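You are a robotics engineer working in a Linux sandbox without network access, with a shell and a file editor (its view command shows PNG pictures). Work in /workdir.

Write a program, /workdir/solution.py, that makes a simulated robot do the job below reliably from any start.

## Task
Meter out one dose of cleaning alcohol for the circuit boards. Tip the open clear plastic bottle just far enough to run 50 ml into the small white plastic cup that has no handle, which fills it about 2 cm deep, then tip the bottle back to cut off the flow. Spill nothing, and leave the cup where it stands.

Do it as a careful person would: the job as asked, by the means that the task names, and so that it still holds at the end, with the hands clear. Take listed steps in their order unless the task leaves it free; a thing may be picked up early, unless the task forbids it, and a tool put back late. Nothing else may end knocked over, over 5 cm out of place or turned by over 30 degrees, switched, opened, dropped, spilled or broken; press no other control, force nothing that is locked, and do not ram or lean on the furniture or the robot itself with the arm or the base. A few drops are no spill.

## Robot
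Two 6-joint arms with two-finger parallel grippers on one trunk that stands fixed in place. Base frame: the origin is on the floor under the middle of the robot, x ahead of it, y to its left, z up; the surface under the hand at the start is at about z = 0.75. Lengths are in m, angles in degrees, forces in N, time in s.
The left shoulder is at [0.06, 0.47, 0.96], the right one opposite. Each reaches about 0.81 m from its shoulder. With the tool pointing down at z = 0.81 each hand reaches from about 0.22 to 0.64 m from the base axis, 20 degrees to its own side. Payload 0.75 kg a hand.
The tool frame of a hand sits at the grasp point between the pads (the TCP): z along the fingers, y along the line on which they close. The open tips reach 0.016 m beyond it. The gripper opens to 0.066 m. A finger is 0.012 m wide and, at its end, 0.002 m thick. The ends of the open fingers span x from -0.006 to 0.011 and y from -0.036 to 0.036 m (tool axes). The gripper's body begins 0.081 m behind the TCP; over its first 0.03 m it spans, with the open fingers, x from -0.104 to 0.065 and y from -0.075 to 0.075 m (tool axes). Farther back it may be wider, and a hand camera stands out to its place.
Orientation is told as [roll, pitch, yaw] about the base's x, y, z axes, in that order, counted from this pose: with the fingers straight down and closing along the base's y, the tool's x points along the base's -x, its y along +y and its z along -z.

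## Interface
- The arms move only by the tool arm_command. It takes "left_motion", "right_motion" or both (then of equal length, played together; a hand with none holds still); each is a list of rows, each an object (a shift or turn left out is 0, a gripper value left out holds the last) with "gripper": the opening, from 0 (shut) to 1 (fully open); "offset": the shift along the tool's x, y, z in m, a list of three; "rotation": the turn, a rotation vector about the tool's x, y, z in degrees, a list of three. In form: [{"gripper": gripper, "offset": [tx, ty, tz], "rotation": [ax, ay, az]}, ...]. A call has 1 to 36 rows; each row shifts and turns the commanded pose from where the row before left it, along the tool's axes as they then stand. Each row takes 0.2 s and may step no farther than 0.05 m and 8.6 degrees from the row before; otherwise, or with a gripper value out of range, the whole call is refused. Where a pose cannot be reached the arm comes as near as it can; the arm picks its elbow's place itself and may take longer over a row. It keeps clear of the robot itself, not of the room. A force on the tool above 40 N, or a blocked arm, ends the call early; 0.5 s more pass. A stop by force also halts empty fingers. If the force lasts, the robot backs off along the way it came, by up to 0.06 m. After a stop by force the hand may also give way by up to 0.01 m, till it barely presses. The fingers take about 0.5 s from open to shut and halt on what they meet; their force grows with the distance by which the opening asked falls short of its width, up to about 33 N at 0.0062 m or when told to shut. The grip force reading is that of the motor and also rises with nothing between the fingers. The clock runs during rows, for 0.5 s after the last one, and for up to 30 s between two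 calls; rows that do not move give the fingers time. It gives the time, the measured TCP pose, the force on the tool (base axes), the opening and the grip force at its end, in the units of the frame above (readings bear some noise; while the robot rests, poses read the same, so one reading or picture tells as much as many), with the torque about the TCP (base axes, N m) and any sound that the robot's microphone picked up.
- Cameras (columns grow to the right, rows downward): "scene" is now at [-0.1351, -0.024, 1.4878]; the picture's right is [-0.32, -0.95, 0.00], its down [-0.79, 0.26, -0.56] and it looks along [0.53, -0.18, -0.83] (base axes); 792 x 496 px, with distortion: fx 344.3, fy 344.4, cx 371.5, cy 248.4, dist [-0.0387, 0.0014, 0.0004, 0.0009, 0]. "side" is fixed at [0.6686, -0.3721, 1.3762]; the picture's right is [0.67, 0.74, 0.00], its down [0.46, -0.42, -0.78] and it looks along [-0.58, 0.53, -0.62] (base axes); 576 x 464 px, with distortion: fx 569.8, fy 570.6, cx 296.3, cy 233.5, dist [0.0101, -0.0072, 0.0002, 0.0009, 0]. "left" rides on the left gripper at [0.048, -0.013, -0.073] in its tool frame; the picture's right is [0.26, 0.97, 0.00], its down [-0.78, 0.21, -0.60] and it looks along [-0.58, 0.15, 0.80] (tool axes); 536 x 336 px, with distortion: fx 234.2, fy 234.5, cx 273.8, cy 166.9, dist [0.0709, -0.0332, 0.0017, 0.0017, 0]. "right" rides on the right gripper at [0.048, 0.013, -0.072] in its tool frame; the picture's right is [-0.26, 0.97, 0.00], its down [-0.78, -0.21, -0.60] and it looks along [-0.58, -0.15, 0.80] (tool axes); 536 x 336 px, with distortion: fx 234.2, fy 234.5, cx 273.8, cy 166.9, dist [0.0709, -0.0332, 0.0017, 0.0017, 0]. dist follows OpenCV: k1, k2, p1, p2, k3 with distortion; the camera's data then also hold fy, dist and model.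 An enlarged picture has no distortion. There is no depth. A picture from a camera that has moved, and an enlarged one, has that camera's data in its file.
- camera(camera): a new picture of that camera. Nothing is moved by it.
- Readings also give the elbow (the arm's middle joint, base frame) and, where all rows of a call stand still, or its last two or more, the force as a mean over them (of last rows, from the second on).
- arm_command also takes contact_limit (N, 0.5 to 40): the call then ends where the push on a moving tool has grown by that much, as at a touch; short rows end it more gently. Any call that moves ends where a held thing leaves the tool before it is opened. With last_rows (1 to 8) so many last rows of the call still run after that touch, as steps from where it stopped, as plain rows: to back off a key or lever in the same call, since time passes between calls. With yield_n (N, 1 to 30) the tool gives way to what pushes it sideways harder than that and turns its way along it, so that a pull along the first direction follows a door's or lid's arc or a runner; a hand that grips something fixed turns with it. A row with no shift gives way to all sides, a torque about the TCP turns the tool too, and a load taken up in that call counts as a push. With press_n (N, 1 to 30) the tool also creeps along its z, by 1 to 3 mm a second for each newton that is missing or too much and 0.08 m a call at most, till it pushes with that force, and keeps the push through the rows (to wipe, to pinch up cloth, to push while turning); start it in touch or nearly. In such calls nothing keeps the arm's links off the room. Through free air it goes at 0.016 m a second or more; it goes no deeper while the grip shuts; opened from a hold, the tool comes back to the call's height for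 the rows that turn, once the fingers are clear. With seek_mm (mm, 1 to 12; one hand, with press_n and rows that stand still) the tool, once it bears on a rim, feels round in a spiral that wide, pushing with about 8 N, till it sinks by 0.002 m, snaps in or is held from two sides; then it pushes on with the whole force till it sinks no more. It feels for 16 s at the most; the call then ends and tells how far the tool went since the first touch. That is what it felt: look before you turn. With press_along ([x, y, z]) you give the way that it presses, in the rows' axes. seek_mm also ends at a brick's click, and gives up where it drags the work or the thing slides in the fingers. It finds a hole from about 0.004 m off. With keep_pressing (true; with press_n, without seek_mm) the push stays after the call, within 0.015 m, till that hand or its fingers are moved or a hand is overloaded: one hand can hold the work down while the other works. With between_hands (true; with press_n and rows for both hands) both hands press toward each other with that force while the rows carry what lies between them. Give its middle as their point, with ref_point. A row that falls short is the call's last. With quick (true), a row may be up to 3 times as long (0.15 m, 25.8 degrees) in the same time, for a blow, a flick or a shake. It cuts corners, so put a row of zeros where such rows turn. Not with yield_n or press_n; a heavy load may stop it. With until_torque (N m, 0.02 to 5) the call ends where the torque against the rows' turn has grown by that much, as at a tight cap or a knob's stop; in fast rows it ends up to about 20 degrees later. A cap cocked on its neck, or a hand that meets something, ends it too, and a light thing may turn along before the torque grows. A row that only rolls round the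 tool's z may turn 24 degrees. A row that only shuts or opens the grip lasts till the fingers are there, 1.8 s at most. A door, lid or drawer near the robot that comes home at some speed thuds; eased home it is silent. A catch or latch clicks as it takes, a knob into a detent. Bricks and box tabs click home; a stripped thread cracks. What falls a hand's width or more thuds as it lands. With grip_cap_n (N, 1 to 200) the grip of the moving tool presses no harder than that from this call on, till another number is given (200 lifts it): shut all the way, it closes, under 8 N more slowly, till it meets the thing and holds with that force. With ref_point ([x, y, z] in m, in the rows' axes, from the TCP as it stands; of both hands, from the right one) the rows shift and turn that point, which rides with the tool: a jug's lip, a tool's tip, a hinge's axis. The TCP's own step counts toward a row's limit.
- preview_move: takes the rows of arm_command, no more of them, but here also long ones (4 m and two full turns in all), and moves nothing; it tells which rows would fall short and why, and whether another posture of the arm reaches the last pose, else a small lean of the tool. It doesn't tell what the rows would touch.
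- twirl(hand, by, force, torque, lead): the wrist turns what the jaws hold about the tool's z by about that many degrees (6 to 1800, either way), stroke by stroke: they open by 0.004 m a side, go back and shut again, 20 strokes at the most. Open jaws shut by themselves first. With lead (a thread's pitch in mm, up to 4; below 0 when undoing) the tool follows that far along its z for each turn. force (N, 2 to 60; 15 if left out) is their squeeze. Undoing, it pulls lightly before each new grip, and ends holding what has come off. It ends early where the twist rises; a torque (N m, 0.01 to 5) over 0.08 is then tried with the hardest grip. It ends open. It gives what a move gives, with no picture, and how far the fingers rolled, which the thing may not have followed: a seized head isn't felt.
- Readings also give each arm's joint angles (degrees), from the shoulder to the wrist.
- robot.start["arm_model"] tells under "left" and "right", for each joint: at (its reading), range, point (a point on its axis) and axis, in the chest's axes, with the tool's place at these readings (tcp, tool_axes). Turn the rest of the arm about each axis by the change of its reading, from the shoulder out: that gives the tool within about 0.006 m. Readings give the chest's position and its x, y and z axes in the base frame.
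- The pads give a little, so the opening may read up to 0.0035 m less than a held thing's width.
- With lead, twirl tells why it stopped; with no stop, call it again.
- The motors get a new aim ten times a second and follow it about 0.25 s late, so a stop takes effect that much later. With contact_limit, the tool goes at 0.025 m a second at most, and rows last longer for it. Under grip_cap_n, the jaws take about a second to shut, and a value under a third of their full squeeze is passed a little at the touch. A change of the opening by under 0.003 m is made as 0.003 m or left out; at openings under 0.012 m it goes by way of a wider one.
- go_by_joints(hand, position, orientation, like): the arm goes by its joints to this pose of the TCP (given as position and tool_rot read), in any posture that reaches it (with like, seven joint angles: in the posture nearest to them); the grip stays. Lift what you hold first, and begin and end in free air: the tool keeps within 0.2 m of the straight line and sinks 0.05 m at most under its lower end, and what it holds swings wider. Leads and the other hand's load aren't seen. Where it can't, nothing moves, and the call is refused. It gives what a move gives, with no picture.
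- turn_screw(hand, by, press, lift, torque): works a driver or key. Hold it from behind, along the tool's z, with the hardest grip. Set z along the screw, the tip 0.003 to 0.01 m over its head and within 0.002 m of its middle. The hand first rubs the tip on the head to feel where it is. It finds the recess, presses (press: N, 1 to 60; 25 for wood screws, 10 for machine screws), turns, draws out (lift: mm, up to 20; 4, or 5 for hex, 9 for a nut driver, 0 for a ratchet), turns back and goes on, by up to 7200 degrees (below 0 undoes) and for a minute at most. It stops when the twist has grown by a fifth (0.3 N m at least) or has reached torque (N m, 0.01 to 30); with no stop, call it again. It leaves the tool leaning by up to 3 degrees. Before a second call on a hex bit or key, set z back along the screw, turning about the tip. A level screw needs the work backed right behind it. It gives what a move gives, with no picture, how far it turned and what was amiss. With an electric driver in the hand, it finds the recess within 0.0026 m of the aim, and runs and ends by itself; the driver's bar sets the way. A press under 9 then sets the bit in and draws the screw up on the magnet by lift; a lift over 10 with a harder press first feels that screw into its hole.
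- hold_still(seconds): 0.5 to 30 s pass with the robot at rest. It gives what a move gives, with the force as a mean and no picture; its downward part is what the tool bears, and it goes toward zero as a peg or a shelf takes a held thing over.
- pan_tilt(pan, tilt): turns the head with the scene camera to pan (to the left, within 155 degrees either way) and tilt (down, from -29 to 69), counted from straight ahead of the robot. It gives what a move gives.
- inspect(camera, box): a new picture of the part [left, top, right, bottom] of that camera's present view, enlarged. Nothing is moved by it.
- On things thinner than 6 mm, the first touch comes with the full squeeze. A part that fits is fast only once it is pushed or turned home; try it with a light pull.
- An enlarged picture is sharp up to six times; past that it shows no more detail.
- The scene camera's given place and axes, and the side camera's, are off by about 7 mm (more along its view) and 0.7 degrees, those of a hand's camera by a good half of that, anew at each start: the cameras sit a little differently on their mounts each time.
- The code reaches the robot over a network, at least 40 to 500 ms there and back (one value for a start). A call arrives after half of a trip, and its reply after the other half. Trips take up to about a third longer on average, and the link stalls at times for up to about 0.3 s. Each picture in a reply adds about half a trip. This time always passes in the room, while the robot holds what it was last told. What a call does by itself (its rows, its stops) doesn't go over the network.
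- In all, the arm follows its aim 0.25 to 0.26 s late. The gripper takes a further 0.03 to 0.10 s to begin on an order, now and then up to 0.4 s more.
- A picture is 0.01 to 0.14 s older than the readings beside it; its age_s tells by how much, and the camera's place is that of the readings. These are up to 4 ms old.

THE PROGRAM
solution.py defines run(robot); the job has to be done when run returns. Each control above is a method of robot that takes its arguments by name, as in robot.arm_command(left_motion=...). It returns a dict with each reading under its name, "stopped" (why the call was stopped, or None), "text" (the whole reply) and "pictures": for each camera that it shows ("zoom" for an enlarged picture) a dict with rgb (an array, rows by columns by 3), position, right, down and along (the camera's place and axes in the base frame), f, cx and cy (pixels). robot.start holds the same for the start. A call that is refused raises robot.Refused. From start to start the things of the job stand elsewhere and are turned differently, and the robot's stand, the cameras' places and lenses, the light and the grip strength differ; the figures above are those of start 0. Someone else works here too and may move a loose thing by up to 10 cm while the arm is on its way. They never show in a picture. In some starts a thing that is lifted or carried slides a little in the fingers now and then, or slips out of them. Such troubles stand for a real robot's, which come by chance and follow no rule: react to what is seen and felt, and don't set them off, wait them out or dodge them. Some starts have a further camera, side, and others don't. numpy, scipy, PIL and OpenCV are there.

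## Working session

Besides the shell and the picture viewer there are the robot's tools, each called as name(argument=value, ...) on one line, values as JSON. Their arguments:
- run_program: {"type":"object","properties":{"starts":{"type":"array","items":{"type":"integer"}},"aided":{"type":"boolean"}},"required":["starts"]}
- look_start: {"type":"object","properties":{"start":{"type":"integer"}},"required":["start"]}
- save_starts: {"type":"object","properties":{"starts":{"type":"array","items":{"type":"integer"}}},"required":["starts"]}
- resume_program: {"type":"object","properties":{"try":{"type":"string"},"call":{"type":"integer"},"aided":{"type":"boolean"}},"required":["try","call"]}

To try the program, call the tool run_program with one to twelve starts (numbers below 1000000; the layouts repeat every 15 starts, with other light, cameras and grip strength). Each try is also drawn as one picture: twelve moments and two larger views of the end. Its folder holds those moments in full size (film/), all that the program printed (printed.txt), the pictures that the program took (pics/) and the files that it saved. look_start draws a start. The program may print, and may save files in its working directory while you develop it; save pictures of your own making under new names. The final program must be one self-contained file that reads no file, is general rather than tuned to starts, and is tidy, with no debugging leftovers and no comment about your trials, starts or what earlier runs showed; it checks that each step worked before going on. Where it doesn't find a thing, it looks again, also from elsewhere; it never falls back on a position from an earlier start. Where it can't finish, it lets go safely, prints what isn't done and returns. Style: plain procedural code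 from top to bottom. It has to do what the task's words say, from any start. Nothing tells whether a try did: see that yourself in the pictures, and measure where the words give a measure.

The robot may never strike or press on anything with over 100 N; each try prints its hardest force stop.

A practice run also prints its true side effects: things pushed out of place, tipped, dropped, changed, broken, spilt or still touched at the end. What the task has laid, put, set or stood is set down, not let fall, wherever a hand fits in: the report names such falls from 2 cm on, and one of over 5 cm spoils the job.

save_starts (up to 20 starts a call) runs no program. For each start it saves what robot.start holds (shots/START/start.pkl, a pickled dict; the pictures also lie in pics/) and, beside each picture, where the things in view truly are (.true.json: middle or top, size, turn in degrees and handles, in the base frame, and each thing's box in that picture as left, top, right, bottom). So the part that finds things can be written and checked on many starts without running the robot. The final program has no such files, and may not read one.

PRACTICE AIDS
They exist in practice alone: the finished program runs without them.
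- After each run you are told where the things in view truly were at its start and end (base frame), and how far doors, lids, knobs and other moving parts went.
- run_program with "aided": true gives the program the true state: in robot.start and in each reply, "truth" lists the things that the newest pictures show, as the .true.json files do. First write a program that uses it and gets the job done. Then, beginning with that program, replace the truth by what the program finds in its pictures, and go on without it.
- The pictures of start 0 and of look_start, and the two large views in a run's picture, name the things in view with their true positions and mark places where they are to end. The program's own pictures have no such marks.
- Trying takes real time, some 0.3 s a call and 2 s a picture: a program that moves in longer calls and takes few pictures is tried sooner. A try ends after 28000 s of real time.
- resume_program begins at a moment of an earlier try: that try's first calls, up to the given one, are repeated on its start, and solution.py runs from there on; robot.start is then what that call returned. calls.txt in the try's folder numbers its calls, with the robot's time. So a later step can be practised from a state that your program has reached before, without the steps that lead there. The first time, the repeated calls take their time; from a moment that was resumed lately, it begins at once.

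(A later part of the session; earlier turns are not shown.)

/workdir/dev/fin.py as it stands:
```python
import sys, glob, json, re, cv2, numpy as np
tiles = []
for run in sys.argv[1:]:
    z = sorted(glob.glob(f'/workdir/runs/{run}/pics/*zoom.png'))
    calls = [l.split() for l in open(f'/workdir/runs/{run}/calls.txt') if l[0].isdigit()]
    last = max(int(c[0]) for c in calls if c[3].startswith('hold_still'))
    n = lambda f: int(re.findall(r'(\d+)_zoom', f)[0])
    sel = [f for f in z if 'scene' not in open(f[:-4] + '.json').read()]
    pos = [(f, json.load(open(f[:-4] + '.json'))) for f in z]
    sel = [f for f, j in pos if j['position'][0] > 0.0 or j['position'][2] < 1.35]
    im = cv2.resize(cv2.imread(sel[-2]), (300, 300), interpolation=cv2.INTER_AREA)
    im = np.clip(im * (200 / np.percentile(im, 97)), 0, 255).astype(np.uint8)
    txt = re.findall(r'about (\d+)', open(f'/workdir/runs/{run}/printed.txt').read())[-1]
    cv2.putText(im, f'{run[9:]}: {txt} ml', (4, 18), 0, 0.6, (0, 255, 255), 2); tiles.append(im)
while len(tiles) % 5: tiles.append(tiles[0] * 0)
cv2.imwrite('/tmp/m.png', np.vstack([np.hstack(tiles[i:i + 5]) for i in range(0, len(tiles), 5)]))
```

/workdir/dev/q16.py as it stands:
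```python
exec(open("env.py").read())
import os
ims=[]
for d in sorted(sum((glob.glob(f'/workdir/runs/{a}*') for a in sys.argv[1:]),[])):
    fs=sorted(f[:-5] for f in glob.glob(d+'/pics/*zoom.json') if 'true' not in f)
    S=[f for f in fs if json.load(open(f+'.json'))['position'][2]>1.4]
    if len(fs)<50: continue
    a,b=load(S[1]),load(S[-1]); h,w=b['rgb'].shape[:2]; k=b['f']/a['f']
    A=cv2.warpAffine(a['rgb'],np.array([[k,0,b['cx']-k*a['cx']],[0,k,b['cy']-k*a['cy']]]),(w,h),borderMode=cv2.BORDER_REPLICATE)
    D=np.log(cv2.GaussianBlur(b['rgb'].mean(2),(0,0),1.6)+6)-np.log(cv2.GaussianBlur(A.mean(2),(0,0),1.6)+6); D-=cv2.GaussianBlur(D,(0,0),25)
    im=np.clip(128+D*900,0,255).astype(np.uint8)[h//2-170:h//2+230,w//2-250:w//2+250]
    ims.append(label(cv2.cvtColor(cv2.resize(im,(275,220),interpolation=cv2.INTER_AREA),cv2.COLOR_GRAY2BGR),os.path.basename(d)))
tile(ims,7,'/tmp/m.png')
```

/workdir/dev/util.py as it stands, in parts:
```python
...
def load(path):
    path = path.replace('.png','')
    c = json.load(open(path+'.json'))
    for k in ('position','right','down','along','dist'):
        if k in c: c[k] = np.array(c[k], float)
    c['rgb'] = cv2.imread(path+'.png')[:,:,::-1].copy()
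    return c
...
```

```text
truly, at the end (base frame, m): alcohol bottle middle [0.48, -0.215, 0.819], turned 163.0 degrees; weighing cup middle [0.307, 0.006, 0.778], turned 90.0 degrees; lid middle [0.4, -0.25, 0.758], turned -90.0 degrees; wide clear box lid middle [0.375, 0.681, 0.928], turned -89.0 degrees; pliers middle [0.55, 0.325, 0.758], turned -76.0 degrees; keypad double zero key middle [0.544, 0.452, 0.77], slid to -0.0 (shut 0.0, open 0.003); circuit board middle [0.555, -0.345, 0.762], turned -86.0 degrees; keypad dot key middle [0.544, 0.471, 0.77], slid to -0.0 (shut 0.0, open 0.003); keypad ok key middle [0.563, 0.453, 0.77], slid to -0.0 (shut 0.0, open 0.003); keypad zero key middle [0.543, 0.5, 0.77], slid to -0.0 (shut 0.0, open 0.003); keypad three key middle [0.563, 0.472, 0.77], slid to -0.0 (shut 0.0, open 0.003); keypad two key middle [0.563, 0.491, 0.77], slid to -0.0 (shut 0.0, open 0.003); wide clear box middle [0.374, 0.681, 0.85], turned -89.0 degrees; keypad equals key middle [0.582, 0.453, 0.77], slid to -0.0 (shut 0.0, open 0.003); keypad one key middle [0.562, 0.51, 0.77], slid to -0.0 (shut 0.0, open 0.003); keypad six key middle [0.582, 0.472, 0.77], slid to -0.0 (shut 0.0, open 0.003)
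truly, parts that move: test button slides from 0 (shut) to 3 (open) mm: -0 at the start, -0 to -0 on the way, -0 at the end; charger switch turns from 0 (shut) to 40 (open) degrees: -0 at the start, -0 to -0 on the way, -0 at the end; keypad double zero key slides from 0 (shut) to 3 (open) mm: -0 at the start, -0 to -0 on the way, -0 at the end; keypad dot key slides from 0 (shut) to 3 (open) mm: -0 at the start, -0 to -0 on the way, -0 at the end; keypad ok key slides from 0 (shut) to 3 (open) mm: -0 at the start, -0 to -0 on the way, -0 at the end; keypad zero key slides from 0 (shut) to 3 (open) mm: -0 at the start, -0 to -0 on the way, -0 at the end; keypad three key slides from 0 (shut) to 3 (open) mm: -0 at the start, -0 to -0 on the way, -0 at the end; keypad two key slides from 0 (shut) to 3 (open) mm: -0 at the start, -0 to -0 on the way, -0 at the end
Done: the cup holds about 48 ml, and the bottle stands in its place.

start 82514: the program ran to its end; ended at 127 s after 143 calls; force stops 0; side effects: none; picture: runs/041_start82514/film.png
truly, at the start (base frame, m): alcohol bottle middle [0.293, -0.142, 0.819], turned 32.0 degrees; weighing cup middle [0.459, 0.107, 0.778], turned 42.0 degrees; lid middle [0.4, -0.3, 0.758], turned -90.0 degrees; rechargeable cell middle [0.567, 0.073, 0.761], turned -106.0 degrees; rechargeable cell middle [0.574, 0.097, 0.761], turned -100.0 degrees; rechargeable cell middle [0.575, 0.126, 0.761], turned -104.0 degrees; cell tray middle [0.576, 0.111, 0.755], turned -101.0 degrees; rechargeable cell middle [0.587, 0.149, 0.761], turned -97.0 degrees; pliers middle [0.55, 0.275, 0.758], turned -76.0 degrees; test button middle [0.577, -0.039, 0.769], slid to -0.0 (shut 0.0, open 0.003); cell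 charger middle [0.575, -0.135, 0.764], turned -95.0 degrees; cell tester middle [0.582, -0.018, 0.764], turned -81.0 degrees
truly, at the end (base frame, m): alcohol bottle middle [0.291, -0.141, 0.819], turned 32.0 degrees; weighing cup middle [0.459, 0.107, 0.778], turned 42.0 degrees; wide clear box lid middle [0.375, 0.631, 0.928], turned -89.0 degrees; lid middle [0.4, -0.3, 0.758], turned -90.0 degrees; wide clear box middle [0.375, 0.631, 0.85], turned -89.0 degrees; keypad double zero key middle [0.544, 0.402, 0.77], slid to -0.0 (shut 0.0, open 0.003); keypad dot key middle [0.544, 0.421, 0.77], slid to -0.0 (shut 0.0, open 0.003); keypad zero key middle [0.544, 0.45, 0.77], slid to -0.0 (shut 0.0, open 0.003); circuit board middle [0.555, -0.395, 0.762], turned -86.0 degrees; keypad ok key middle [0.563, 0.403, 0.77], slid to -0.0 (shut 0.0, open 0.003); pliers middle [0.55, 0.275, 0.758], turned -76.0 degrees; keypad three key middle [0.563, 0.422, 0.77], slid to -0.0 (shut 0.0, open 0.003); forward arrow key middle [0.543, 0.483, 0.77], slid to -0.0 (shut 0.0, open 0.003); keypad two key middle [0.563, 0.441, 0.77], slid to -0.0 (shut 0.0, open 0.003); keypad one key middle [0.562, 0.46, 0.77], slid to -0.0 (shut 0.0, open 0.003); down arrow key middle [0.543, 0.502, 0.77], slid to -0.0 (shut 0.0, open 0.003)
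truly, parts that move: test button slides from 0 (shut) to 3 (open) mm: -0 at the start, -0 to -0 on the way, -0 at the end; keypad double zero key slides from 0 (shut) to 3 (open) mm: -0 at the start, -0 to -0 on the way, -0 at the end; keypad dot key slides from 0 (shut) to 3 (open) mm: -0 at the start, -0 to -0 on the way, -0 at the end; keypad zero key slides from 0 (shut) to 3 (open) mm: -0 at the start, -0 to -0 on the way, -0 at the end; keypad ok key slides from 0 (shut) to 3 (open) mm: -0 at the start, -0 to -0 on the way, -0 at the end; keypad three key slides from 0 (shut) to 3 (open) mm: -0 at the start, -0 to -0 on the way, -0 at the end; forward arrow key slides from 0 (shut) to 3 (open) mm: -0 at the start, -0 to -0 on the way, -0 at the end; keypad two key slides from 0 (shut) to 3 (open) mm: -0 at the start, -0 to -0 on the way, -0 at the end
Done: the cup holds about 46 ml, and the bottle stands in its place.

start 82509: the program ran to its end; ended at 156 s after 187 calls; force stops 0; side effects: none; picture: runs/041_start82509/film.png
truly, at the start (base frame, m): alcohol bottle middle [0.391, -0.042, 0.819], turned 171.0 degrees; weighing cup middle [0.278, 0.11, 0.778], turned -57.0 degrees; lid middle [0.4, -0.2, 0.758], turned -90.0 degrees; rechargeable cell middle [0.567, 0.173, 0.761], turned -106.0 degrees; rechargeable cell middle [0.574, 0.197, 0.761], turned -100.0 degrees; rechargeable cell middle [0.575, 0.226, 0.761], turned -104.0 degrees; cell tray middle [0.576, 0.211, 0.755], turned -101.0 degrees; rechargeable cell middle [0.587, 0.249, 0.761], turned -97.0 degrees; test button middle [0.577, 0.061, 0.769], slid to -0.0 (shut 0.0, open 0.003); cell tester middle [0.582, 0.082, 0.764], turned -81.0 degrees; cell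 charger middle [0.575, -0.035, 0.764], turned -95.0 degrees; pliers middle [0.55, 0.375, 0.758], turned -76.0 degrees; charger switch middle [0.61, -0.072, 0.774], turned to -0.0 degrees (shut 0.0, open 40.0); steel dish middle [0.582, -0.17, 0.766], turned -90.0 degrees; mug middle [0.66, 0.35, 0.797], turned -50.0 degrees; circuit board middle [0.555, -0.295, 0.762], turned -86.0 degrees
truly, at the end (base frame, m): alcohol bottle middle [0.391, -0.043, 0.819], turned 177.0 degrees; weighing cup middle [0.278, 0.11, 0.778], turned -57.0 degrees; lid middle [0.4, -0.2, 0.758], turned -90.0 degrees; pliers middle [0.55, 0.375, 0.758], turned -76.0 degrees; circuit board middle [0.555, -0.295, 0.762], turned -86.0 degrees; wide clear box lid middle [0.375, 0.731, 0.928], turned -89.0 degrees; keypad double zero key middle [0.544, 0.502, 0.77], slid to -0.0 (shut 0.0, open 0.003); keypad dot key middle [0.544, 0.521, 0.77], slid to -0.0 (shut 0.0, open 0.003); keypad ok key middle [0.563, 0.503, 0.77], slid to -0.0 (shut 0.0, open 0.003); rechargeable cell middle [0.575, 0.226, 0.761], turned -104.0 degrees; keypad three key middle [0.563, 0.522, 0.77], slid to -0.0 (shut 0.0, open 0.003); keypad zero key middle [0.544, 0.55, 0.77], slid to -0.0 (shut 0.0, open 0.003); rechargeable cell middle [0.587, 0.249, 0.761], turned -97.0 degrees; brass wool pot middle [0.545, -0.56, 0.768], turned -90.0 degrees; keypad equals key middle [0.582, 0.503, 0.77], slid to -0.0 (shut 0.0, open 0.003); rechargeable cell middle [0.574, 0.197, 0.761], turned -100.0 degrees
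truly, parts that move: test button slides from 0 (shut) to 3 (open) mm: -0 at the start, -0 to -0 on the way, -0 at the end; charger switch turns from 0 (shut) to 40 (open) degrees: -0 at the start, -0 to -0 on the way, -0 at the end; keypad double zero key slides from 0 (shut) to 3 (open) mm: -0 at the start, -0 to -0 on the way, -0 at the end; keypad dot key slides from 0 (shut) to 3 (open) mm: -0 at the start, -0 to -0 on the way, -0 at the end; keypad ok key slides from 0 (shut) to 3 (open) mm: -0 at the start, -0 to -0 on the way, -0 at the end; keypad three key slides from 0 (shut) to 3 (open) mm: -0 at the start, -0 to -0 on the way, -0 at the end; keypad zero key slides from 0 (shut) to 3 (open) mm: -0 at the start, -0 to -0 on the way, -0 at the end; keypad equals key slides from 0 (shut) to 3 (open) mm: -0 at the start, -0 to -0 on the way, -0 at the end
Done: the cup holds about 46 ml, and the bottle stands in its place.

start 82508: the program ran to its end; ended at 151 s after 164 calls; force stops 0; side effects: none; picture: runs/041_start82508/film.png
truly, at the start (base frame, m): alcohol bottle middle [0.312, -0.113, 0.819], turned 94.0 degrees; weighing cup middle [0.299, 0.157, 0.778], turned -153.0 degrees; lid middle [0.35, -0.25, 0.758], turned -90.0 degrees; cell charger middle [0.525, -0.085, 0.764], turned -95.0 degrees; charger switch middle [0.56, -0.122, 0.774], turned to -0.0 degrees (shut 0.0, open 40.0); test button middle [0.527, 0.011, 0.769], slid to -0.0 (shut 0.0, open 0.003); steel dish middle [0.532, -0.22, 0.766], turned -90.0 degrees; cell tester middle [0.532, 0.032, 0.764], turned -81.0 degrees; rechargeable cell middle [0.517, 0.123, 0.761], turned -106.0 degrees; rechargeable cell middle [0.524, 0.147, 0.761],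 turned -100.0 degrees; rechargeable cell middle [0.525, 0.177, 0.761], turned -104.0 degrees; cell tray middle [0.526, 0.162, 0.755], turned -101.0 degrees; rechargeable cell middle [0.537, 0.2, 0.761], turned -97.0 degrees; circuit board middle [0.505, -0.345, 0.762], turned -86.0 degrees; pliers middle [0.5, 0.325, 0.758], turned -76.0 degrees; kitchen scale tare button middle [0.65, -0.029, 0.769], slid to -0.0 (shut 0.0, open 0.002)
truly, at the end (base frame, m): alcohol bottle middle [0.311, -0.113, 0.819], turned 94.0 degrees; weighing cup middle [0.299, 0.157, 0.778], turned -153.0 degrees; lid middle [0.35, -0.25, 0.758], turned -90.0 degrees; wide clear box lid middle [0.325, 0.681, 0.928], turned -89.0 degrees; pliers middle [0.5, 0.325, 0.758], turned -76.0 degrees; keypad double zero key middle [0.494, 0.452, 0.77], slid to -0.0 (shut 0.0, open 0.003); circuit board middle [0.505, -0.345, 0.762], turned -86.0 degrees; keypad dot key middle [0.494, 0.471, 0.77], slid to -0.0 (shut 0.0, open 0.003); keypad ok key middle [0.513, 0.453, 0.77], slid to -0.0 (shut 0.0, open 0.003); keypad zero key middle [0.493, 0.5, 0.77], slid to -0.0 (shut 0.0, open 0.003); keypad three key middle [0.513, 0.472, 0.77], slid to -0.0 (shut 0.0, open 0.003); keypad two key middle [0.513, 0.491, 0.77], slid to -0.0 (shut 0.0, open 0.003); keypad equals key middle [0.532, 0.453, 0.77], slid to -0.0 (shut 0.0, open 0.003); keypad six key middle [0.532, 0.472, 0.77], slid to -0.0 (shut 0.0, open 0.003); forward arrow key middle [0.493, 0.533, 0.77], slid to -0.0 (shut 0.0, open 0.003); keypad one key middle [0.512, 0.51, 0.77], slid to -0.0 (shut 0.0, open 0.003)
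truly, parts that move: charger switch turns from 0 (shut) to 40 (open) degrees: -0 at the start, -0 to -0 on the way, -0 at the end; test button slides from 0 (shut) to 3 (open) mm: -0 at the start, -0 to -0 on the way, -0 at the end; kitchen scale tare button slides from 0 (shut) to 2 (open) mm: -0 at the start, -0 to -0 on the way, -0 at the end; keypad double zero key slides from 0 (shut) to 3 (open) mm: -0 at the start, -0 to -0 on the way, -0 at the end; keypad dot key slides from 0 (shut) to 3 (open) mm: -0 at the start, -0 to -0 on the way, -0 at the end; keypad ok key slides from 0 (shut) to 3 (open) mm: -0 at the start, -0 to -0 on the way, -0 at the end; keypad zero key slides from 0 (shut) to 3 (open) mm: -0 at the start, -0 to -0 on the way, -0 at the end; keypad three key slides from 0 (shut) to 3 (open) mm: -0 at the start, -0 to -0 on the way, -0 at the end
Done: the cup holds about 51 ml, and the bottle stands in its place.

start 82502: the program ran to its end; ended at 140 s after 147 calls; force stops 0; side effects: none; picture: runs/041_start82502/film.png
truly, at the start (base frame, m): alcohol bottle middle [0.447, -0.116, 0.819], turned 52.0 degrees; weighing cup middle [0.285, 0.119, 0.778], turned 157.0 degrees; lid middle [0.4, -0.2, 0.758], turned -90.0 degrees; steel dish middle [0.582, -0.17, 0.766], turned -90.0 degrees; cell charger middle [0.575, -0.035, 0.764], turned -95.0 degrees; circuit board middle [0.555, -0.295, 0.762], turned -86.0 degrees; charger switch middle [0.61, -0.072, 0.774], turned to -0.0 degrees (shut 0.0, open 40.0); rechargeable cell middle [0.567, 0.173, 0.761], turned -106.0 degrees; rechargeable cell middle [0.574, 0.197, 0.761], turned -100.0 degrees; rechargeable cell middle [0.575, 0.226, 0.761],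 turned -104.0 degrees; test button middle [0.577, 0.061, 0.769], slid to -0.0 (shut 0.0, open 0.003); cell tray middle [0.576, 0.211, 0.755], turned -101.0 degrees; cell tester middle [0.582, 0.082, 0.764], turned -81.0 degrees; rechargeable cell middle [0.587, 0.249, 0.761], turned -97.0 degrees; pliers middle [0.55, 0.375, 0.758], turned -76.0 degrees; circuit board middle [0.665, -0.275, 0.762], turned -103.0 degrees
truly, at the end (base frame, m): alcohol bottle middle [0.446, -0.115, 0.819], turned 52.0 degrees; weighing cup middle [0.285, 0.119, 0.778], turned 157.0 degrees; lid middle [0.4, -0.2, 0.758], turned -90.0 degrees; pliers middle [0.55, 0.375, 0.758], turned -76.0 degrees; circuit board middle [0.555, -0.295, 0.762], turned -86.0 degrees; wide clear box lid middle [0.375, 0.731, 0.928], turned -89.0 degrees; keypad double zero key middle [0.544, 0.502, 0.77], slid to -0.0 (shut 0.0, open 0.003); keypad dot key middle [0.544, 0.521, 0.77], slid to -0.0 (shut 0.0, open 0.003); keypad ok key middle [0.563, 0.503, 0.77], slid to -0.0 (shut 0.0, open 0.003); rechargeable cell middle [0.575, 0.226, 0.761], turned -104.0 degrees; keypad zero key middle [0.544, 0.55, 0.77], slid to -0.0 (shut 0.0, open 0.003); rechargeable cell middle [0.587, 0.249, 0.761], turned -97.0 degrees; keypad equals key middle [0.582, 0.503, 0.77], slid to -0.0 (shut 0.0, open 0.003); brass wool pot middle [0.545, -0.56, 0.768], turned -90.0 degrees; rechargeable cell middle [0.574, 0.197, 0.761], turned -100.0 degrees; cell tray middle [0.576, 0.211, 0.755], turned -101.0 degrees
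truly, parts that move: charger switch turns from 0 (shut) to 40 (open) degrees: -0 at the start, -0 to -0 on the way, -0 at the end; test button slides from 0 (shut) to 3 (open) mm: -0 at the start, -0 to -0 on the way, -0 at the end; keypad double zero key slides from 0 (shut) to 3 (open) mm: -0 at the start, -0 to -0 on the way, -0 at the end; keypad dot key slides from 0 (shut) to 3 (open) mm: -0 at the start, -0 to -0 on the way, -0 at the end; keypad ok key slides from 0 (shut) to 3 (open) mm: -0 at the start, -0 to -0 on the way, -0 at the end; keypad three key slides from 0 (shut) to 3 (open) mm: -0 at the start, -0 to -0 on the way, -0 at the end; keypad zero key slides from 0 (shut) to 3 (open) mm: -0 at the start, -0 to -0 on the way, -0 at the end; keypad equals key slides from 0 (shut) to 3 (open) mm: -0 at the start, -0 to -0 on the way, -0 at the end
Done: the cup holds about 52 ml, and the bottle stands in its place.

start 82500: the program ran to its end; ended at 134 s after 154 calls; force stops 0; side effects: none; picture: runs/041_start82500/film.png
truly, at the start (base frame, m): alcohol bottle middle [0.4, -0.102, 0.819], turned 129.0 degrees; weighing cup middle [0.35, 0.078, 0.778], turned 63.0 degrees; second charger bay spring contact middle [0.535, -0.158, 0.772], slid to -0.0 (shut 0.0, open 0.002); first charger bay spring contact middle [0.54, -0.106, 0.772], slid to -0.0 (shut 0.0, open 0.002); lid middle [0.4, -0.3, 0.758], turned -90.0 degrees; cell charger middle [0.575, -0.135, 0.764], turned -95.0 degrees; test button middle [0.577, -0.039, 0.769], slid to -0.0 (shut 0.0, open 0.003); cell tester middle [0.582, -0.018, 0.764], turned -81.0 degrees; charger switch middle [0.61, -0.172, 0.774], turned to -0.0 degrees (shut 0.0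, open 40.0); rechargeable cell middle [0.575, 0.126, 0.761], turned -104.0 degrees; rechargeable cell middle [0.567, 0.073, 0.761], turned -106.0 degrees; rechargeable cell middle [0.574, 0.097, 0.761], turned -100.0 degrees; rechargeable cell middle [0.587, 0.149, 0.761], turned -97.0 degrees; pliers middle [0.55, 0.275, 0.758], turned -76.0 degrees; cell tray middle [0.576, 0.111, 0.755], turned -101.0 degrees; steel dish middle [0.582, -0.27, 0.766], turned -90.0 degrees
truly, at the end (base frame, m): alcohol bottle middle [0.402, -0.101, 0.819], turned 130.0 degrees; weighing cup middle [0.35, 0.078, 0.778], turned 63.0 degrees; wide clear box lid middle [0.375, 0.631, 0.928], turned -89.0 degrees; lid middle [0.4, -0.3, 0.758], turned -90.0 degrees; wide clear box middle [0.375, 0.631, 0.85], turned -89.0 degrees; keypad double zero key middle [0.544, 0.402, 0.77], slid to -0.0 (shut 0.0, open 0.003); keypad dot key middle [0.544, 0.421, 0.77], slid to -0.0 (shut 0.0, open 0.003); keypad zero key middle [0.544, 0.45, 0.77], slid to -0.0 (shut 0.0, open 0.003); circuit board middle [0.555, -0.395, 0.762], turned -86.0 degrees; pliers middle [0.55, 0.275, 0.758], turned -76.0 degrees; keypad ok key middle [0.563, 0.403, 0.77], slid to -0.0 (shut 0.0, open 0.003); keypad three key middle [0.563, 0.422, 0.77], slid to -0.0 (shut 0.0, open 0.003); forward arrow key middle [0.543, 0.483, 0.77], slid to -0.0 (shut 0.0, open 0.003); keypad two key middle [0.563, 0.441, 0.77], slid to -0.0 (shut 0.0, open 0.003); keypad one key middle [0.562, 0.46, 0.77], slid to -0.0 (shut 0.0, open 0.003); down arrow key middle [0.543, 0.502, 0.77], slid to -0.0 (shut 0.0, open 0.003)
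truly, parts that move: second charger bay spring contact slides from 0 (shut) to 2 (open) mm: -0 at the start, -0 to -0 on the way, -0 at the end; first charger bay spring contact slides from 0 (shut) to 2 (open) mm: -0 at the start, -0 to -0 on the way, -0 at the end; test button slides from 0 (shut) to 3 (open) mm: -0 at the start, -0 to -0 on the way, -0 at the end; charger switch turns from 0 (shut) to 40 (open) degrees: -0 at the start, -0 to -0 on the way, -0 at the end; keypad double zero key slides from 0 (shut) to 3 (open) mm: -0 at the start, -0 to -0 on the way, -0 at the end; keypad dot key slides from 0 (shut) to 3 (open) mm: -0 at the start, -0 to -0 on the way, -0 at the end; keypad zero key slides from 0 (shut) to 3 (open) mm: -0 at the start, -0 to -0 on the way, -0 at the end; keypad ok key slides from 0 (shut) to 3 (open) mm: -0 at the start, -0 to -0 on the way, -0 at the end
Done: the cup holds about 49 ml, and the bottle stands in its place.

start 82507: the program ran to its end; ended at 295 s after 265 calls; force stops 0; side effects: none; picture: runs/041_start82507/film.png
truly, at the start (base frame, m): alcohol bottle middle [0.487, -0.14, 0.819], turned 160.0 degrees; weighing cup middle [0.46, 0.114, 0.778], turned 61.0 degrees; lid middle [0.45, -0.25, 0.758], turned -90.0 degrees; tester bay spring contact middle [0.592, 0.044, 0.772], slid to -0.0 (shut 0.0, open 0.002); rechargeable cell middle [0.617, 0.123, 0.761], turned -106.0 degrees; rechargeable cell middle [0.624, 0.147, 0.761], turned -100.0 degrees; rechargeable cell middle [0.625, 0.177, 0.761], turned -104.0 degrees; first charger bay spring contact middle [0.59, -0.056, 0.772], slid to -0.0 (shut 0.0, open 0.002); cell tray middle [0.626, 0.162, 0.755], turned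 -101.0 degrees; test button middle [0.627, 0.011, 0.769], slid to -0.0 (shut 0.0, open 0.003); cell tester middle [0.632, 0.032, 0.764], turned -81.0 degrees; second charger bay spring contact middle [0.585, -0.108, 0.772], slid to -0.0 (shut 0.0, open 0.002); rechargeable cell middle [0.637, 0.2, 0.761], turned -97.0 degrees; pliers middle [0.6, 0.325, 0.758], turned -76.0 degrees; cell charger middle [0.625, -0.085, 0.764], turned -95.0 degrees; steel dish middle [0.632, -0.22, 0.766], turned -90.0 degrees
truly, at the end (base frame, m): alcohol bottle middle [0.486, -0.14, 0.819], turned 153.0 degrees; weighing cup middle [0.46, 0.114, 0.778], turned 61.0 degrees; lid middle [0.45, -0.25, 0.758], turned -90.0 degrees; wide clear box lid middle [0.425, 0.681, 0.928], turned -89.0 degrees; pliers middle [0.6, 0.325, 0.758], turned -76.0 degrees; keypad double zero key middle [0.594, 0.452, 0.77], slid to -0.0 (shut 0.0, open 0.003); wide clear box middle [0.424, 0.681, 0.85], turned -89.0 degrees; circuit board middle [0.605, -0.345, 0.762], turned -86.0 degrees; keypad dot key middle [0.594, 0.471, 0.77], slid to -0.0 (shut 0.0, open 0.003); keypad zero key middle [0.593, 0.5, 0.77], slid to -0.0 (shut 0.0, open 0.003); keypad ok key middle [0.613, 0.453, 0.77], slid to -0.0 (shut 0.0, open 0.003); keypad three key middle [0.613, 0.472, 0.77], slid to -0.0 (shut 0.0, open 0.003); keypad two key middle [0.613, 0.491, 0.77], slid to -0.0 (shut 0.0, open 0.003); forward arrow key middle [0.593, 0.533, 0.77], slid to -0.0 (shut 0.0, open 0.003); keypad equals key middle [0.632, 0.453, 0.77], slid to -0.0 (shut 0.0, open 0.003); keypad one key middle [0.612, 0.51, 0.77], slid to -0.0 (shut 0.0, open 0.003)
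truly, parts that move: tester bay spring contact slides from 0 (shut) to 2 (open) mm: -0 at the start, -0 to -0 on the way, -0 at the end; first charger bay spring contact slides from 0 (shut) to 2 (open) mm: -0 at the start, -0 to -0 on the way, -0 at the end; test button slides from 0 (shut) to 3 (open) mm: -0 at the start, -0 to -0 on the way, -0 at the end; second charger bay spring contact slides from 0 (shut) to 2 (open) mm: -0 at the start, -0 to -0 on the way, -0 at the end; keypad double zero key slides from 0 (shut) to 3 (open) mm: -0 at the start, -0 to -0 on the way, -0 at the end; keypad dot key slides from 0 (shut) to 3 (open) mm: -0 at the start, -0 to -0 on the way, -0 at the end; keypad zero key slides from 0 (shut) to 3 (open) mm: -0 at the start, -0 to -0 on the way, -0 at the end; keypad ok key slides from 0 (shut) to 3 (open) mm: -0 at the start, -0 to -0 on the way, -0 at the end
Starting over: the bottle has slid in the fingers.
Done: the cup holds about 50 ml, and the bottle stands in its place.

start 82510: the program ran to its end; ended at 208 s after 228 calls; force stops 0; side effects: none; picture: runs/041_start82510/film.png
truly, at the start (base frame, m): alcohol bottle middle [0.47, -0.149, 0.819], turned -143.0 degrees; weighing cup middle [0.487, 0.184, 0.778], turned -46.0 degrees; lid middle [0.45, -0.25, 0.758], turned -90.0 degrees; rechargeable cell middle [0.617, 0.123, 0.761], turned -106.0 degrees; rechargeable cell middle [0.624, 0.147, 0.761], turned -100.0 degrees; rechargeable cell middle [0.625, 0.177, 0.761], turned -104.0 degrees; cell tray middle [0.626, 0.162, 0.755], turned -101.0 degrees; rechargeable cell middle [0.637, 0.2, 0.761], turned -97.0 degrees; pliers middle [0.6, 0.325, 0.758], turned -76.0 degrees
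truly, at the end (base frame, m): alcohol bottle middle [0.475, -0.147, 0.819], turned -144.0 degrees; weighing cup middle [0.487, 0.184, 0.778], turned -46.0 degrees; lid middle [0.45, -0.25, 0.758], turned -90.0 degrees; wide clear box lid middle [0.425, 0.681, 0.928], turned -89.0 degrees; pliers middle [0.6, 0.325, 0.758], turned -76.0 degrees; keypad double zero key middle [0.594, 0.452, 0.77], slid to -0.0 (shut 0.0, open 0.003); circuit board middle [0.605, -0.345, 0.762], turned -86.0 degrees; wide clear box middle [0.424, 0.681, 0.85], turned -89.0 degrees; keypad dot key middle [0.594, 0.471, 0.77], slid to -0.0 (shut 0.0, open 0.003); keypad zero key middle [0.593, 0.5, 0.77], slid to -0.0 (shut 0.0, open 0.003); keypad ok key middle [0.613, 0.453, 0.77], slid to -0.0 (shut 0.0, open 0.003); keypad three key middle [0.613, 0.472, 0.77], slid to -0.0 (shut 0.0, open 0.003); keypad two key middle [0.613, 0.491, 0.77], slid to -0.0 (shut 0.0, open 0.003); forward arrow key middle [0.593, 0.533, 0.77], slid to -0.0 (shut 0.0, open 0.003)
truly, parts that move: keypad double zero key slides from 0 (shut) to 3 (open) mm: -0 at the start, -0 to -0 on the way, -0 at the end; keypad dot key slides from 0 (shut) to 3 (open) mm: -0 at the start, -0 to -0 on the way, -0 at the end; keypad zero key slides from 0 (shut) to 3 (open) mm: -0 at the start, -0 to -0 on the way, -0 at the end; keypad ok key slides from 0 (shut) to 3 (open) mm: -0 at the start, -0 to -0 on the way, -0 at the end; keypad three key slides from 0 (shut) to 3 (open) mm: -0 at the start, -0 to -0 on the way, -0 at the end; keypad two key slides from 0 (shut) to 3 (open) mm: -0 at the start, -0 to -0 on the way, -0 at the end; forward arrow key slides from 0 (shut) to 3 (open) mm: -0 at the start, -0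 to -0 on the way, -0 at the end; keypad equals key slides from 0 (shut) to 3 (open) mm: -0 at the start, -0 to -0 on the way, -0 at the end
Done: the cup holds about 50 ml, and the bottle stands in its place.

start 82505: the program ran to its end; ended at 130 s after 161 calls; force stops 0; side effects: none; picture: runs/041_start82505/film.png
truly, at the start (base frame, m): alcohol bottle middle [0.473, -0.258, 0.819], turned -40.0 degrees; weighing cup middle [0.312, -0.051, 0.778], turned -167.0 degrees; first charger bay spring contact middle [0.54, -0.106, 0.772], slid to -0.0 (shut 0.0, open 0.002); rechargeable cell middle [0.567, 0.073, 0.761], turned -106.0 degrees; test button middle [0.577, -0.039, 0.769], slid to -0.0 (shut 0.0, open 0.003); lid middle [0.4, -0.3, 0.758], turned -90.0 degrees; circuit board middle [0.555, -0.395, 0.762], turned -86.0 degrees; rechargeable cell middle [0.574, 0.097, 0.761], turned -100.0 degrees; cell tester middle [0.582, -0.018, 0.764], turned -81.0 degrees; rechargeable cell middle [0.575, 0.126, 0.761], turned -104.0 degrees; second charger bay spring contact middle [0.535, -0.158, 0.772], slid to -0.0 (shut 0.0, open 0.002); cell tray middle [0.576, 0.111, 0.755], turned -101.0 degrees; rechargeable cell middle [0.587, 0.149, 0.761], turned -97.0 degrees; cell charger middle [0.575, -0.135, 0.764], turned -95.0 degrees; steel dish middle [0.582, -0.27, 0.766], turned -90.0 degrees; solder reel middle [0.635, -0.475, 0.773], turned -90.0 degrees
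truly, at the end (base frame, m): alcohol bottle middle [0.478, -0.259, 0.819], turned -41.0 degrees; weighing cup middle [0.312, -0.051, 0.778], turned -167.0 degrees; wide clear box lid middle [0.375, 0.631, 0.928], turned -89.0 degrees; lid middle [0.4, -0.3, 0.758], turned -90.0 degrees; wide clear box middle [0.375, 0.631, 0.85], turned -89.0 degrees; keypad double zero key middle [0.544, 0.402, 0.77], slid to -0.0 (shut 0.0, open 0.003); keypad dot key middle [0.544, 0.421, 0.77], slid to -0.0 (shut 0.0, open 0.003); keypad zero key middle [0.544, 0.45, 0.77], slid to -0.0 (shut 0.0, open 0.003); circuit board middle [0.555, -0.395, 0.762], turned -86.0 degrees; keypad ok key middle [0.563, 0.403, 0.77], slid to -0.0 (shut 0.0, open 0.003); pliers middle [0.55, 0.275, 0.758], turned -76.0 degrees; keypad three key middle [0.563, 0.422, 0.77], slid to -0.0 (shut 0.0, open 0.003); forward arrow key middle [0.543, 0.483, 0.77], slid to -0.0 (shut 0.0, open 0.003); keypad two key middle [0.563, 0.441, 0.77], slid to -0.0 (shut 0.0, open 0.003); keypad one key middle [0.562, 0.46, 0.77], slid to -0.0 (shut 0.0, open 0.003); down arrow key middle [0.543, 0.502, 0.77], slid to -0.0 (shut 0.0, open 0.003)
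truly, parts that move: first charger bay spring contact slides from 0 (shut) to 2 (open) mm: -0 at the start, -0 to -0 on the way, -0 at the end; test button slides from 0 (shut) to 3 (open) mm: -0 at the start, -0 to -0 on the way, -0 at the end; second charger bay spring contact slides from 0 (shut) to 2 (open) mm: -0 at the start, -0 to -0 on the way, -0 at the end; keypad double zero key slides from 0 (shut) to 3 (open) mm: -0 at the start, -0 to -0 on the way, -0 at the end; keypad dot key slides from 0 (shut) to 3 (open) mm: -0 at the start, -0 to -0 on the way, -0 at the end; keypad zero key slides from 0 (shut) to 3 (open) mm: -0 at the start, -0 to -0 on the way, -0 at the end; keypad ok key slides from 0 (shut) to 3 (open) mm: -0 at the start, -0 to -0 on the way, -0 at the end; forward arrow key slides from 0 (shut) to 3 (open) mm: -0 at the start, -0 to -0 on the way, -0 at the end
Done: the cup holds about 52 ml, and the bottle stands in its place.
```

```bash
cd /workdir/dev; python fin.py $(cd ../runs; ls -d 041_*); cp /tmp/m.png /tmp/m1.png; python q16.py 041; cp /tmp/m.png /tmp/m2.png; md5sum ../solution.py ../runs/041_start82505/solution.py
```

```text
ee86d1a99ebaef4219d26e7243dc9776  ../solution.py
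ee86d1a99ebaef4219d26e7243dc9776  ../runs/041_start82505/solution.py
```

View /tmp/m1.png

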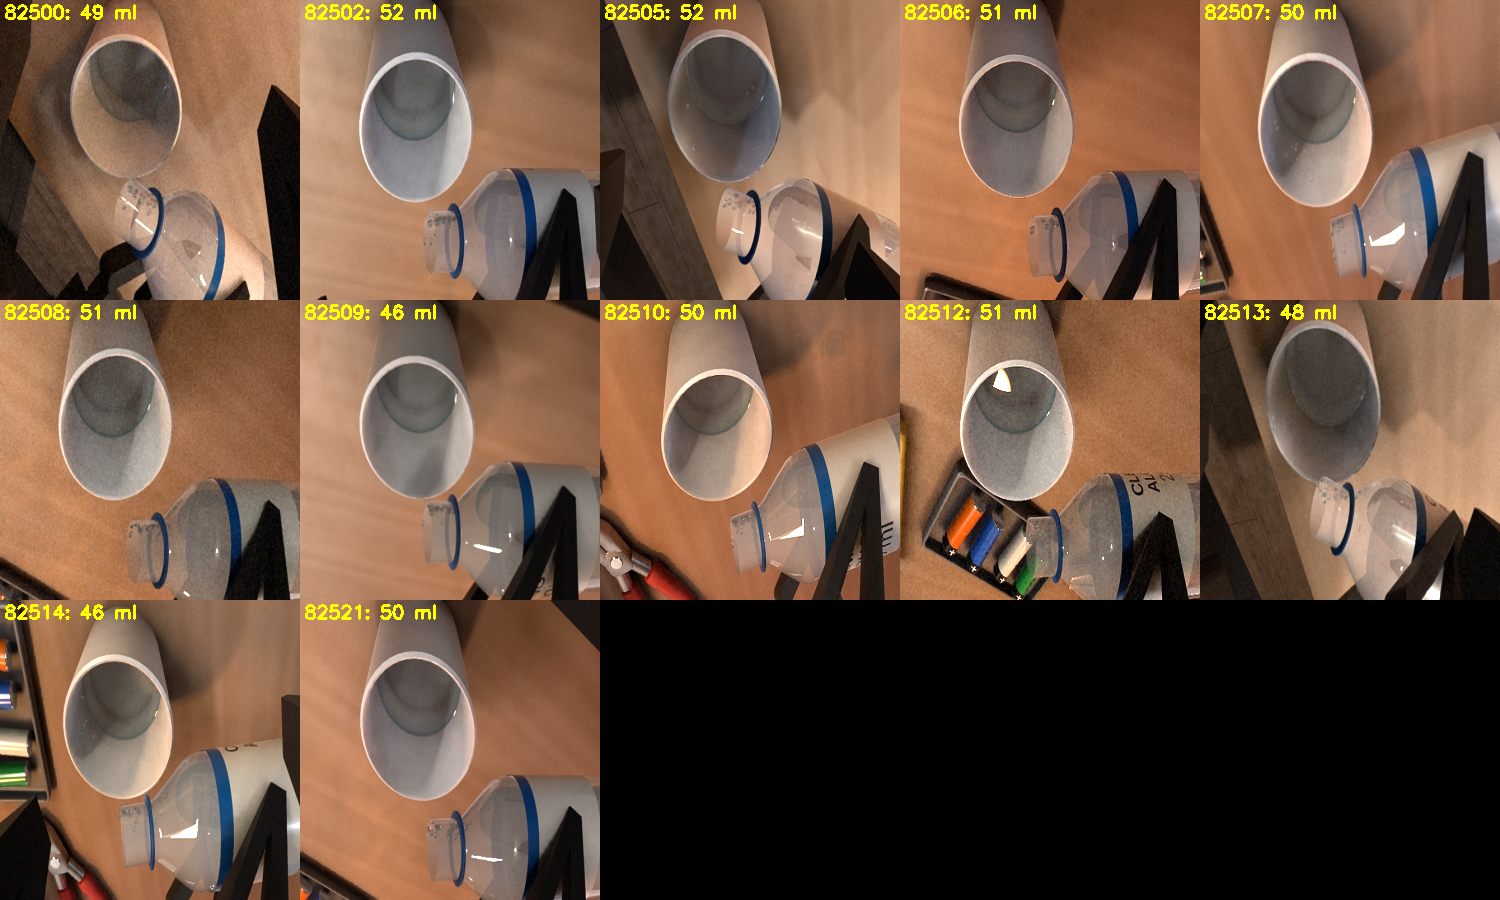

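View /tmp/m2.png

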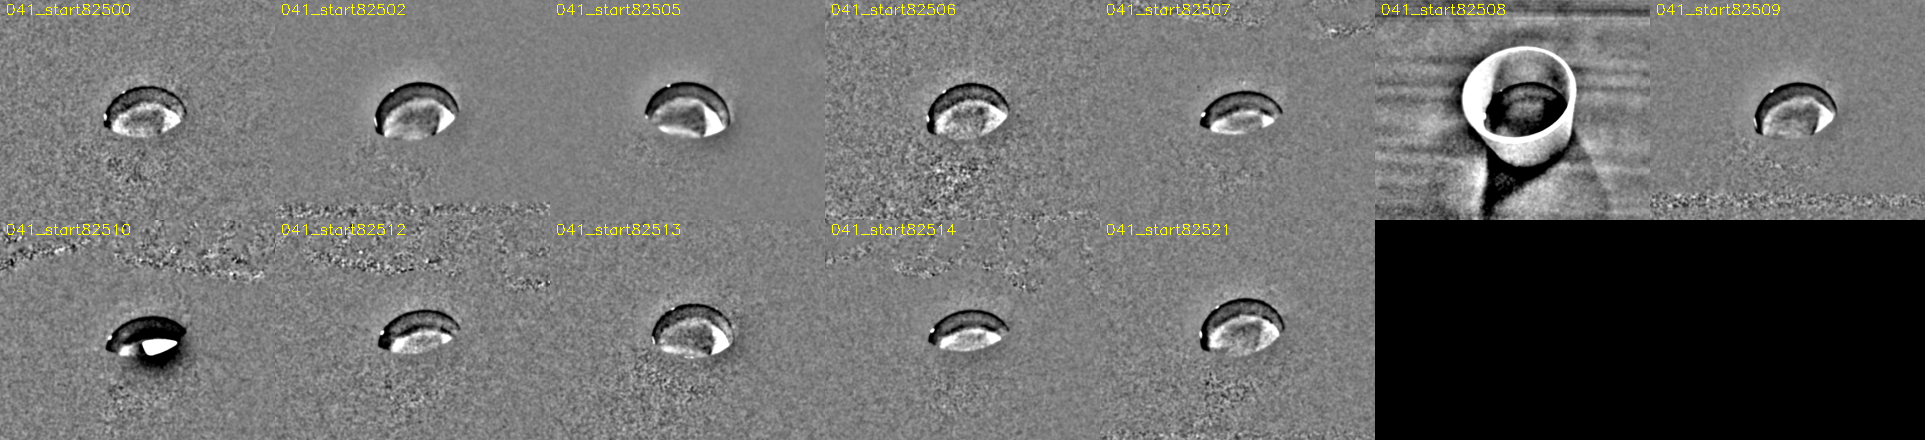

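```bash
cd /workdir/dev; cat q16.py | head -20; python - <<'E'
import cv2,glob,json,numpy as np
fs=sorted(glob.glob('/workdir/runs/041_start82508/pics/*_zoom.png'))
sc=[f for f in fs if json.load(open(f[:-4]+'.json'))['position'][2]>1.3]
print([f.split('/')[-1] for f in sc])
ims=[cv2.resize(cv2.imread(f),(220,220)) for f in sc]
cv2.imwrite('/tmp/m.png',np.clip(np.hstack(ims)*1.3,0,255).astype(np.uint8))
E
```

```text
exec(open("env.py").read())
import os
ims=[]
for d in sorted(sum((glob.glob(f'/workdir/runs/{a}*') for a in sys.argv[1:]),[])):
    fs=sorted(f[:-5] for f in glob.glob(d+'/pics/*zoom.json') if 'true' not in f)
    S=[f for f in fs if json.load(open(f+'.json'))['position'][2]>1.4]
    if len(fs)<50: continue
    a,b=load(S[1]),load(S[-1]); h,w=b['rgb'].shape[:2]; k=b['f']/a['f']
    A=cv2.warpAffine(a['rgb'],np.array([[k,0,b['cx']-k*a['cx']],[0,k,b['cy']-k*a['cy']]]),(w,h),borderMode=cv2.BORDER_REPLICATE)
    D=np.log(cv2.GaussianBlur(b['rgb'].mean(2),(0,0),1.6)+6)-np.log(cv2.GaussianBlur(A.mean(2),(0,0),1.6)+6); D-=cv2.GaussianBlur(D,(0,0),25)
    im=np.clip(128+D*900,0,255).astype(np.uint8)[h//2-170:h//2+230,w//2-250:w//2+250]
    ims.append(label(cv2.cvtColor(cv2.resize(im,(275,220),interpolation=cv2.INTER_AREA),cv2.COLOR_GRAY2BGR),os.path.basename(d)))
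tile(ims,7,'/tmp/m.png')
['008_zoom.png', '009_zoom.png', '010_zoom.png', '011_zoom.png', '015_zoom.png', '016_zoom.png', '186_zoom.png', '187_zoom.png']
```

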